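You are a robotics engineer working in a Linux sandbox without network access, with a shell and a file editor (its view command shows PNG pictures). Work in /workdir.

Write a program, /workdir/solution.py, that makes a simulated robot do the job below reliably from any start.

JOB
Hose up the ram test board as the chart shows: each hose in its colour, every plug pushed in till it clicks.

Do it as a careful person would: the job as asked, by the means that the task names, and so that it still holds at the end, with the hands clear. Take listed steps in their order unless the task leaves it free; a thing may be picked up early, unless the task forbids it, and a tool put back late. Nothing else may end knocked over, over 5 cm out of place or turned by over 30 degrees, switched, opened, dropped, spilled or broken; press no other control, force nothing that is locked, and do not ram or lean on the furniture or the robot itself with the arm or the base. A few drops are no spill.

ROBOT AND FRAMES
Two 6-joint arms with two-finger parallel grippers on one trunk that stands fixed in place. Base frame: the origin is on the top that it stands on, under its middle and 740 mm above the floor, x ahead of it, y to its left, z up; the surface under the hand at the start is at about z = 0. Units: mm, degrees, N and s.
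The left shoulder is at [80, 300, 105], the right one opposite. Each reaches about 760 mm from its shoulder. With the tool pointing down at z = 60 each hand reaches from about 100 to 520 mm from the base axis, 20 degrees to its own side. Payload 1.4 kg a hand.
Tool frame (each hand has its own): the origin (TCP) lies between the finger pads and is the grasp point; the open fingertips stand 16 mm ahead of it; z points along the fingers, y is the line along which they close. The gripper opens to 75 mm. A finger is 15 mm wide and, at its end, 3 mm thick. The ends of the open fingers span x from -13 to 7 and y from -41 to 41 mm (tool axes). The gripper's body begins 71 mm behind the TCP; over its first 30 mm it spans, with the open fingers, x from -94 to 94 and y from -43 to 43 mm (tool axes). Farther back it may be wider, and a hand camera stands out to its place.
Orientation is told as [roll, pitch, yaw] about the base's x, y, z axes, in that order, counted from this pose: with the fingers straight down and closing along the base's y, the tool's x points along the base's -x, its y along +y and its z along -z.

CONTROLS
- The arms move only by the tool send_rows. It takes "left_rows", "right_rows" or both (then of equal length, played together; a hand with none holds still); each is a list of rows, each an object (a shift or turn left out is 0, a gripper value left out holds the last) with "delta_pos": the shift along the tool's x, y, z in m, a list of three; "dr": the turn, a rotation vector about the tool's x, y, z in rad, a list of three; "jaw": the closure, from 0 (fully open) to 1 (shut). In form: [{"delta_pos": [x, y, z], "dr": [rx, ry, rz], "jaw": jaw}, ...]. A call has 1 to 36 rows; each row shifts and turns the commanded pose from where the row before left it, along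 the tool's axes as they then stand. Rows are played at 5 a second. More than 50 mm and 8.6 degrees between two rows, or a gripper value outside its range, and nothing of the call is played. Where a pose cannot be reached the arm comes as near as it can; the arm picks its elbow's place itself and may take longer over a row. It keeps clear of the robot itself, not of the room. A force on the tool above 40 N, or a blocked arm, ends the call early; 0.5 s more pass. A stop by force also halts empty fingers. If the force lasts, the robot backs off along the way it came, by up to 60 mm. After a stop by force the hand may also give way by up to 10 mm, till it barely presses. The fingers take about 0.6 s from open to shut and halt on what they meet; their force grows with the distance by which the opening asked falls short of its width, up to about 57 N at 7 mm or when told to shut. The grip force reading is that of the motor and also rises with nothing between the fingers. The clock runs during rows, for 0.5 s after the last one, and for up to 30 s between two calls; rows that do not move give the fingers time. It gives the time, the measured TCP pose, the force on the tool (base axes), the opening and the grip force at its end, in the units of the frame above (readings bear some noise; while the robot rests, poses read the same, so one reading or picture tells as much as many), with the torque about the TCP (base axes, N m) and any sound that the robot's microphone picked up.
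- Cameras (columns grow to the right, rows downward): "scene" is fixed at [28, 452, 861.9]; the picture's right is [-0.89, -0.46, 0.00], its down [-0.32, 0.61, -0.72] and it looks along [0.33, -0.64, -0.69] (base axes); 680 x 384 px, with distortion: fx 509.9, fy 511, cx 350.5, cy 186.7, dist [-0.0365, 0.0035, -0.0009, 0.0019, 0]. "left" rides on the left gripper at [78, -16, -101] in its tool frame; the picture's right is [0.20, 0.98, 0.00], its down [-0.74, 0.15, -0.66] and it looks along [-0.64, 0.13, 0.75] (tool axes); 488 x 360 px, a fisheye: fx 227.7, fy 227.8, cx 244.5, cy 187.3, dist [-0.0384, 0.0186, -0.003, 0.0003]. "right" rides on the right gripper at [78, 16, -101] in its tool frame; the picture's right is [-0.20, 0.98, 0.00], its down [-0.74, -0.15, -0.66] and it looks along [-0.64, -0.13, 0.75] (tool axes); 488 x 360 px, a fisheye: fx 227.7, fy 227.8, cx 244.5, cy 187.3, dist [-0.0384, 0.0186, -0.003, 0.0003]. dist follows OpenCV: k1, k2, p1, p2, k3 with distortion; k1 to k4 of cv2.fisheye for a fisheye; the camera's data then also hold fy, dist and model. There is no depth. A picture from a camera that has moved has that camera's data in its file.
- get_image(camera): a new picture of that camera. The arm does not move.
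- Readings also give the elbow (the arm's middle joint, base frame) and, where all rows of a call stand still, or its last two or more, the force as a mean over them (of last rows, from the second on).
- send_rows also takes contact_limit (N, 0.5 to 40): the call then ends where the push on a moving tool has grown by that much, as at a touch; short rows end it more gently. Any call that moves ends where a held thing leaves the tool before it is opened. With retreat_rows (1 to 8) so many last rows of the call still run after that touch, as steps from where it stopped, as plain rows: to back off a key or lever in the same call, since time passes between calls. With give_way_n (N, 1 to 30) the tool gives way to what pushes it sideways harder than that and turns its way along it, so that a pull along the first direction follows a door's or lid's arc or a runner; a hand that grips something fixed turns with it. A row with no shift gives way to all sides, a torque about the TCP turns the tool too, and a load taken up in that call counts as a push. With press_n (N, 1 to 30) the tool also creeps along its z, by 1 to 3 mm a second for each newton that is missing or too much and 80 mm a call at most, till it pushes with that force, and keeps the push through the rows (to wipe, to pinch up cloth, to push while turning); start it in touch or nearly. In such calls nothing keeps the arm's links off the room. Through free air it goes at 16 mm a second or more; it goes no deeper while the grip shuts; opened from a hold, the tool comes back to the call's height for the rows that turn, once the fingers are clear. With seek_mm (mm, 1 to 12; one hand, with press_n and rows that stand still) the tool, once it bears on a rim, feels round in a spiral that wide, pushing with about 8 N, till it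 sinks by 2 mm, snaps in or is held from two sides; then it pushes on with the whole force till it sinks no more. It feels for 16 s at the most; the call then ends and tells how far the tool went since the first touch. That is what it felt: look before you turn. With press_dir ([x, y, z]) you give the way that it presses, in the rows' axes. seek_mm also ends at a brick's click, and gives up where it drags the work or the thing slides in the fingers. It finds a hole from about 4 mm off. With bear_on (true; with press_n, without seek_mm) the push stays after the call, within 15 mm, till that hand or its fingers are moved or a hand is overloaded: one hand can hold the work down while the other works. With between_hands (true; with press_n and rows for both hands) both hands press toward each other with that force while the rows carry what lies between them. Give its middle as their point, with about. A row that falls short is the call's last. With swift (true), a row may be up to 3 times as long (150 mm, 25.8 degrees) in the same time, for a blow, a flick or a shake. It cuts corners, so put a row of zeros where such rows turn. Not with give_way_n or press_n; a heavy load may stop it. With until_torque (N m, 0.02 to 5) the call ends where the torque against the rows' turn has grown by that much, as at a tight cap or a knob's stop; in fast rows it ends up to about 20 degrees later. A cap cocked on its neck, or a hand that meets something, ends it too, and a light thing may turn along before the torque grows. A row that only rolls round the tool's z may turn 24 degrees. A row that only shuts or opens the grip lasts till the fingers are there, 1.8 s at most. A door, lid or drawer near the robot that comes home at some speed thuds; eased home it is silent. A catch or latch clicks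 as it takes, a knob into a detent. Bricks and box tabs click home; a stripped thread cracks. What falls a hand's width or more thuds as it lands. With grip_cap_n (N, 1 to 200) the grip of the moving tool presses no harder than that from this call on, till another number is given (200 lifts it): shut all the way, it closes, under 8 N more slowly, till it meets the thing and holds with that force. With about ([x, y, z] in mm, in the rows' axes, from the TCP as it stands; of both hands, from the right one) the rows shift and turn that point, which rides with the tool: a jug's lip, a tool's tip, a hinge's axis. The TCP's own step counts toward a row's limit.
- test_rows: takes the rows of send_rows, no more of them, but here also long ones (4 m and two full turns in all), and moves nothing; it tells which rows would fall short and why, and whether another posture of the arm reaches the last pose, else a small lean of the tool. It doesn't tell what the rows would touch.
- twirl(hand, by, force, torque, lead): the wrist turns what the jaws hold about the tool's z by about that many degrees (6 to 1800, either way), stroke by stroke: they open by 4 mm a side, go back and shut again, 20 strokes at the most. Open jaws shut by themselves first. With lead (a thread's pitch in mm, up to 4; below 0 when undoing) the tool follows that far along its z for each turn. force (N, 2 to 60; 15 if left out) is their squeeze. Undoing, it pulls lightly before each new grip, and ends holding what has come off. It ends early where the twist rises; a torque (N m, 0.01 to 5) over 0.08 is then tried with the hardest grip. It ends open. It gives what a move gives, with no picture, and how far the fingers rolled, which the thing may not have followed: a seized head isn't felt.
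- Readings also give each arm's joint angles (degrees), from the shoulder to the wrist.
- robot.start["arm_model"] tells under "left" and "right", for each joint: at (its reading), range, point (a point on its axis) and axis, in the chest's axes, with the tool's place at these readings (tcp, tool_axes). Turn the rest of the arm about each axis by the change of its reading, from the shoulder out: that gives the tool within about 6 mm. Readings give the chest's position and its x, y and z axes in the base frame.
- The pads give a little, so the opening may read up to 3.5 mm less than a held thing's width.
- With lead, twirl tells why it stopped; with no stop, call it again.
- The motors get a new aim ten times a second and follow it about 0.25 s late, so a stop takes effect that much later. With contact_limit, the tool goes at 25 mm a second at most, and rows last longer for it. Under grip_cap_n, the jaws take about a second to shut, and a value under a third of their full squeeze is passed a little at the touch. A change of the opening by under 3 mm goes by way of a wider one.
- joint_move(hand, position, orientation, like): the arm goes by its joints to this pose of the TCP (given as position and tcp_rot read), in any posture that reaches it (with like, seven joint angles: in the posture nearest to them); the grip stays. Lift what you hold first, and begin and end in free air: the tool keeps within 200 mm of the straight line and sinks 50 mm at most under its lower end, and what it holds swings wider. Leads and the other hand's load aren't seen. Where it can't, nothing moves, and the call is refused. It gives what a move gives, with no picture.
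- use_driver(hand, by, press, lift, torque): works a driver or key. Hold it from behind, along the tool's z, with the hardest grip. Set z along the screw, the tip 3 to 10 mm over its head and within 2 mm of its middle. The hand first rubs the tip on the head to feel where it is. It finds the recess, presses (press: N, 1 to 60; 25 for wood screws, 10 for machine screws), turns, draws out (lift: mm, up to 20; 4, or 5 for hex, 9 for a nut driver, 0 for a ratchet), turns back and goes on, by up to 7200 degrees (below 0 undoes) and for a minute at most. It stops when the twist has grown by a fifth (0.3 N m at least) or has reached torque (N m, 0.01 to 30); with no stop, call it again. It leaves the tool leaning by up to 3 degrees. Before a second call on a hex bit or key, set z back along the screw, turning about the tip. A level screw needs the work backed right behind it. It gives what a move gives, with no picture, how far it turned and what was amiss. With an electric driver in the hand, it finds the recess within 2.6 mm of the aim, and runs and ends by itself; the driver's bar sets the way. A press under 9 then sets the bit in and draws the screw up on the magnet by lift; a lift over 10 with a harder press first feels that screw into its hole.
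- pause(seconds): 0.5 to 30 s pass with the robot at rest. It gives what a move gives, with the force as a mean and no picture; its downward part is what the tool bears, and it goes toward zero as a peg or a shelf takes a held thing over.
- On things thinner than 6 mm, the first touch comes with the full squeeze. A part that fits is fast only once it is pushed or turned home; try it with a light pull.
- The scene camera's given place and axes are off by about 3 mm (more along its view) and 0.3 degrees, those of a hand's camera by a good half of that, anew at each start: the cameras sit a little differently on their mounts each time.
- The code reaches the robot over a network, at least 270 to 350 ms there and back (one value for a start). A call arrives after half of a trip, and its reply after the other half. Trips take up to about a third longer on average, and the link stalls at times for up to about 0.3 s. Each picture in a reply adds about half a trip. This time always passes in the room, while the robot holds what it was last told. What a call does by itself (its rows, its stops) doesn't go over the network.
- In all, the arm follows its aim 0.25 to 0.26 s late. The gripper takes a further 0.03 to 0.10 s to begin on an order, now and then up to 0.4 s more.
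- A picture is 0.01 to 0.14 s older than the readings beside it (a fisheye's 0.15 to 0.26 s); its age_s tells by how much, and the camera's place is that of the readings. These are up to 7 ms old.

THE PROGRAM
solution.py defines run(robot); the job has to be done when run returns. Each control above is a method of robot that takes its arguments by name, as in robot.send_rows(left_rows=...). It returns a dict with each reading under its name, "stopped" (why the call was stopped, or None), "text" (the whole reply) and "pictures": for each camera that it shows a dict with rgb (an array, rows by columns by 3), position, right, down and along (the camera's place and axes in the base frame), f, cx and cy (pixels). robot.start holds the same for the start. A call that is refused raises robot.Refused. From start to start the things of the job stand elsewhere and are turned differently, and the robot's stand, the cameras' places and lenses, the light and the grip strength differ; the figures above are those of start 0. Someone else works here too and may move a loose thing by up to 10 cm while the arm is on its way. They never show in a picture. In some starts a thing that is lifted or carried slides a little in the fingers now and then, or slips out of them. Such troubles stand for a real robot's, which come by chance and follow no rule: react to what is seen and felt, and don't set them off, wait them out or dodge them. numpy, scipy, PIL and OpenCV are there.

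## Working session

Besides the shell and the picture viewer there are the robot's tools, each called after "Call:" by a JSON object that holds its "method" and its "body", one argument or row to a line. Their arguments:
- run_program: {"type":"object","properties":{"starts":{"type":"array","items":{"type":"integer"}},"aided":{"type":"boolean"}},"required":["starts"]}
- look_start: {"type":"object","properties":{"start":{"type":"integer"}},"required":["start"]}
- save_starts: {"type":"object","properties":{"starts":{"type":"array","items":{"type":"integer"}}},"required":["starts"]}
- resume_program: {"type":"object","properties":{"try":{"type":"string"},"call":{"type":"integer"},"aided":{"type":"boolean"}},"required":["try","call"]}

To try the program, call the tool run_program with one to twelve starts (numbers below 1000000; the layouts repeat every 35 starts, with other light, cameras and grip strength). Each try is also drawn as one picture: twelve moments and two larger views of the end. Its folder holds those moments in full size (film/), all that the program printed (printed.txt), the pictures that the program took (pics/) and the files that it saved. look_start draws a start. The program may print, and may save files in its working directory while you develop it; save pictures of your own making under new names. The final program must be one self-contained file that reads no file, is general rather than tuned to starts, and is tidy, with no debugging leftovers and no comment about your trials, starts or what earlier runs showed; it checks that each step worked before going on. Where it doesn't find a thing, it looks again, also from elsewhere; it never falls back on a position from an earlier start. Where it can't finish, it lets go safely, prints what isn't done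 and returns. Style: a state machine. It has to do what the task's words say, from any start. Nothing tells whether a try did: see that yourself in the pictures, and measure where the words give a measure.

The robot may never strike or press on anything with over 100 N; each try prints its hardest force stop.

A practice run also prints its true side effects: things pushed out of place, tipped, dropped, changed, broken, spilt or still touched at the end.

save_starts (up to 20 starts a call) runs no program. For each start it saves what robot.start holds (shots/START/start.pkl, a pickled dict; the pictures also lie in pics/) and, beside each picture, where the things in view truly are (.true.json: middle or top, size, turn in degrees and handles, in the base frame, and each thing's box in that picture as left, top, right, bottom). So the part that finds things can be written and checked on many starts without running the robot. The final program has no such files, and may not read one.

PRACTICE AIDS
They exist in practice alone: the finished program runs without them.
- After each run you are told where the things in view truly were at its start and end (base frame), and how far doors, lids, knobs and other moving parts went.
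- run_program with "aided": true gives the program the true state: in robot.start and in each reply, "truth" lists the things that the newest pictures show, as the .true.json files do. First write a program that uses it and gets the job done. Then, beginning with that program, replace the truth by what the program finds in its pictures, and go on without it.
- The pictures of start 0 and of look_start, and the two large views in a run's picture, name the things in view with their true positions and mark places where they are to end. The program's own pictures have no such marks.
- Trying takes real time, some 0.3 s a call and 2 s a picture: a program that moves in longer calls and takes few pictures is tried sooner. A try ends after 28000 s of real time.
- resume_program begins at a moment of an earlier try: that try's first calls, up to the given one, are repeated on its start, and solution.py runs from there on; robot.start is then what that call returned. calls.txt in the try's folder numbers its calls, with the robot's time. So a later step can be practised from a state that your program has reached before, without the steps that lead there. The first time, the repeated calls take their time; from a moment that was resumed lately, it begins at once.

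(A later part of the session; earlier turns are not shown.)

```bash
cd /workdir; cat exp/e9.py; for d in runs/017_start*; do echo $d; tail -n 12 $d/log.txt | cut -c1-200; done | head -70
```

```text
def rows_of(hand, qs):
    P = forward(hand, qs)
    return [{'delta_pos': (D[:3, 3] / 1000).tolist(), 'dr': np.radians(rotvec(D[:3, :3])).tolist()} for D in inv(P[:-1]) @ P[1:]]
def mapping(robot):
    robot = Spy(robot); rig = Rig(robot); rig.survey.x[7:] = 0; rig.survey.x[3:7] = 0; R = np.random.default_rng(START); out = []
    hub = np.array([0., -10, 100, 45, 90, 0]); opening = [14, 45][START % 2]
    rig.play({h: timed({h: np.array([a.goal(), [-20, -10, 90, 50, 90, 0], hub])})[h] for h, a in rig.arms.items() if h == 'left'}, opening=opening)
    rig.play({h: timed({h: np.array([a.goal(), [-50, -10, 90, 50, 90, -30], hub])})[h] for h, a in rig.arms.items() if h == 'right'}, opening=opening)
    def pool(hand, low, high, n=200000):
        T = pose(facing(R.uniform(-170, 170, n), R.uniform(-15, 85, n), R.uniform(-1, 1, n) ** 3 * 80), R.uniform(low, high, (n, 3)))
        q = inverse(hand, T); return q[(slack(q) > 4) & (norm(chain(hand, q)[0][:, 3, :2] - FOOT[hand][:2]) > 40) & (q[:, 1] > -75)]
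    body = {h: pool(h, [0, -420, 20], [330, 420, 400]) for h in SIDE}; mid = {h: pool(h, [150, -200, 40], [460, 200, 380]) for h in SIDE}
    for h in SIDE:
        c = arm_balls(h, body[h], 14)[0]; seg = np.linspace([50, -330, 40], [50, 330, 40], 12)
        near = np.minimum(ball_distance(c[:, :HAND + 4], seg, 60.).min(1), ball_distance(c[:, :HAND + 4], TRUNK[:, :3], TRUNK[:, 3]).min(1)) < 45
        body[h] = body[h][near & (c[:, :HAND, 2].min(1) > -10)]
    t = np.r_[0, np.linspace(0.15, 0.5, 6), np.linspace(0.52, 1, 30)][:, None]
    while robot.t < 380:
        if len(out) % 2:
            h = list(SIDE)[R.integers(2)]; goals = {h: body[h][R.integers(len(body[h]))]}
        else:
            Q = {h: mid[h][R.integers(len(mid[h]), size=60)] for h in SIDE}; (a, ra, _, _), (b, rb, _, _) = (arm_balls(h, Q[h], 14) for h in SIDE)
            d = (ball_distance(a, b, rb) - ra).min(1); i = np.abs(d + 10).argmin(); goals = {h: Q[h][i] for h in SIDE}
        paths = {h: rig.arms[h].aim + t * (q - rig.arms[h].aim) for h, q in goals.items()}
        try: r = robot.robot.test_rows(**{h + '_rows': rows_of(h, p) for h, p in paths.items()})
        except robot.Refused as e: r = dict(text='REFUSED ' + str(e))
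        out.append((paths, r['text'], opening))
        if len(out) % 25 == 0: pickle.dump(out, open('map.pkl', 'wb')); robot.get_image(camera='scene') if 0 else robot.pause(seconds=0.5)
        if time.time() - T0 > 1000: break
    log('mapped', len(out), round(time.time() - T0))
def pulling(robot):
    clicks = Job.clicks
    def c(self, arm, plug, radius, rows):
        if not clicks(self, arm, plug, radius, rows): return False
        aim = shifted(arm.tool() @ arm.grip, 0 * UP)
        for force in (4, 8, 12, 16, 20, 24, 28):
            arm.bear(aim, np.outer(np.ones(10), 2 * UP), np.zeros((10, 3)), -np.interp(np.arange(10), [-1, 4], [force - 4, force]))
            log('   PULL', force, arm.reading('force'), tipstate(arm))
            if 'pop' in self.rig.sounds: break
        log('   after', tipstate(arm, True))
        if 'pop' in self.rig.sounds:
            log('   again', clicks(self, arm, plug, radius, rows))
        raise TimeoutError
    Job.clicks = c; main(robot, 370, 3)
def run(robot): (mapping if START in (0, 1, 3, 4, 6, 7) else pulling)(robot)
runs/017_start0
[38 380] mapped 900 699
runs/017_start1
[34 387] mapped 800 653
runs/017_start3
[39 380] mapped 925 704
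runs/017_start35
[79 285]    push 14 [ 0.5 -1.8 -9. ] lean [ 0.4 -0.3] op 14.9 snap
[80 288]    PULL 4 [-0.8, 1.2, -0.1] [ 0.9 -1.3 -9. ] lean [ 0.4 -0.3] op 14.9 
[81 291]    PULL 8 [0.0, 0.5, -4.2] [ 1.4 -2.  -8.2] lean [ 0.2 -0.3] op 14.9 
[82 294]    PULL 12 [-2.8, 0.1, -5.0] [ 1.8 -2.3 -5.5] lean [-0.  -0.3] op 14.9 
[83 297]    call send_rows  {'heard': 'pop'}
[83 297]    PULL 16 [0.0, -1.2, 0.6] [ 34.5 -25.7  53.8] lean [-12.    8.3] op 14.9 pop
[84 297]    after [ 34.5 -25.7  53.8] lean [-12.    8.3] op 14.9 pop truth [-2.6  1.4  0.9] z 118.0 tilt 16
[88 308]   PORT P right hd 65 slant 56 crowd 0.00 hover [-1.2  0.2  6. ] lean [ 0.5 -0.2] op 14.9  truth [-1.6  1.2  1. ] z 71.0 tilt 1
[89 317]    felt 9 [ 0.4 -1.  -2.3] lean [0.1 0.3] op 14.9 
[90 322]    push 14 [ 0.2 -1.6 -9.3] lean [0.4 0.1] op 14.9 snap
[90 322]    again True
[90 322] END left 5 real 470 cpu 32
runs/017_start4
[37 387] mapped 875 684
runs/017_start41
[92 330]    push 14 [-0.5  1.4 -8.6] lean [ 0.6 -0.7] op 14.6 snap
[93 332]    PULL 4 [-1.1, 1.5, -6.4] [-1.1 -0.5 -8. ] lean [ 0.5 -0.4] op 14.6 
[94 335]    PULL 8 [-1.8, 0.6, -10.6] [-0.7 -0.3 -7. ] lean [ 0.4 -0.4] op 14.6 
[95 338]    PULL 12 [-1.0, -0.4, -9.9] [-0.2 -0.7 -4.3] lean [-0.  -0.4] op 14.6 
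[96 341]    call send_rows  {'heard': 'pop'}
[96 341]    PULL 16 [0.1, 0.7, -2.2] [ 34.4 -22.8  57.9] lean [-12.    8.5] op 14.6 pop
[97 341]    after [ 34.4 -22.8  57.9] lean [-12.    8.5] op 14.6 pop truth [-0.4  1.1  1.8] z 123.0 tilt 17
[101 352]   PORT P right hd 70 slant 56 crowd 0.00 hover [-0.2  1.1  6.4] lean [ 0.6 -0.5] op 14.6  truth [1.4 0.3 1.6] z 72.0 tilt 2
[102 361]    felt 9 [-1.2  1.2 -4.6] lean [ 1.  -0.7] op 15.0 
[103 366]    push 14 [-0.7  0.9 -8.4] lean [ 0.6 -0.6] op 15.0 snap
[103 366]    again True
[103 366] END left 5 real 523 cpu 45
runs/017_start44
[90 312]    sync left [0. 0. 0. 0. 0. 0.] 1.2
[91 313]    sync right [0.1 0.1 0.  0.  0.1 0. ] 1.1
[92 318]    call send_rows  {'heard': 'pop'}
[98 332]   PORT P right hd 65 slant 56 crowd 0.00 hover [ 0.5 -0.4  7.2] lean [ 0.6 -0. ] op 14.1  truth [-1.8 -0.4 -0.2] z 71.0 tilt 1
[99 341]    felt 9 [ 0.2  1.4 -2.6] lean [ 0.7 -0.3] op 13.7 
[100 346]    push 14 [ 0.5  0.8 -7.7] lean [ 1.  -0.9] op 13.6 snap
[101 349]    PULL 4 [-2.0, -0.7, -6.1] [ 1.2  1.6 -7.1] lean [ 0.9 -1. ] op 13.6 
[102 349]    after [ 1.2  1.6 -7.1] lean [ 0.9 -1. ] op 13.6  truth [-2.2 -0.7 -0.9] z 56.0 tilt 0
[105 359]    call send_rows  {'heard': 'pop'}
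[106 359]   PORT P right hd 65 slant 56 crowd 0.00 hover [-2.5 -0.2 20.5] lean [ 0.9 -0.3] op 13.7 pop truth [-2.1 -0.8 -0.5] z 84.0 tilt 1
[107 368]    felt 9 [-10.4   0.5   0.4] lean [ 3.2 -0.6] op 13.6 
[108 373] END left 5 real 642 cpu 35
runs/017_start45
[89 323]   SETBACK plug_first a move was cut short line [1479, 1449, 1729, 798, 1682, 861] ['push_in', 'c', 'bear', 'play', 'play']
[89 323] STATE plug_first ('black', 'OUT', 'P') ['left', 'right'] 
[90 324]    sync left [-0.1  0.   0.   0.  -0.1  0. ] 1.2
[91 325]    sync right [0.  0.  0.  0.1 0.  0. ] 1.0
[92 330]    call send_rows  {'heard': 'pop'}
[98 344]   PORT P right hd 60 slant 56 crowd 0.00 hover [-2.2  0.7  4.8] lean [ 1.1 -0.1] op 14.6  truth [-2.  -0.9  1.2] z 70.0 tilt 1
[99 352]    felt 9 [ 0.1  0.9 -3.1] lean [ 0.6 -0.1] op 14.4 
[100 357]    push 14 [ 1.   1.4 -8.4] lean [ 0.6 -0.9] op 14.4 snap
[101 360]    PULL 4 [0.4, 0.5, -6.8] [ 1.3  1.9 -8.1] lean [ 0.5 -1.1] op 14.4 
[102 360]    after [ 1.3  1.9 -8.1] lean [ 0.5 -1.1] op 14.4  truth [-2.2 -1.1  0.1] z 56.0 tilt 0
[105 370]    call send_rows  {'heard': 'pop'}
[105 370] END left 5 real 594 cpu 38
runs/017_start47
[94 350]    felt 9 [-0.6  1.6 -3.1] lean [0.7 0.1] op 14.8 
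[95 355]    push 14 [ 0.2  1.6 -8.3] lean [ 0.3 -0.1] op 14.8 snap
[96 358]    PULL 4 [-0.7, -1.9, -4.7] [ 0.9  0.7 -7.3] lean [ 0.2 -0. ] op 14.8 
[97 361]    PULL 8 [-1.4, -0.9, -9.7] [ 1.8  0.  -5.5] lean [-0.   0.2] op 14.8 
[98 364]    call send_rows stopped in row 10 (right hand): the arm was blocked; the commanded pose is now the measure {}
[98 364]    CUT hard 3@15 right [ 53.  10. 125. -10.  81.  -6.] tcp [325.  78.  58.] slack 50; crowd 0.00 path [[54.0, 7.0, 122.0, -19.0, 80.0, -6.0], [54.0, 6.0, 121.0, -20.0, 80.0, -6.0], [54.0, 6.0
[98 364]   SETBACK plug_first a move was cut short line [1479, 1449, 1729, 798, 1682, 861] ['push_in', 'c', 'bear', 'play', 'play']
[98 364] STATE plug_first ('black', 'OUT', 'P') ['left', 'right'] 
[99 365]    sync left [-0.1  0.   0.   0.   0.   0. ] 1.1
```

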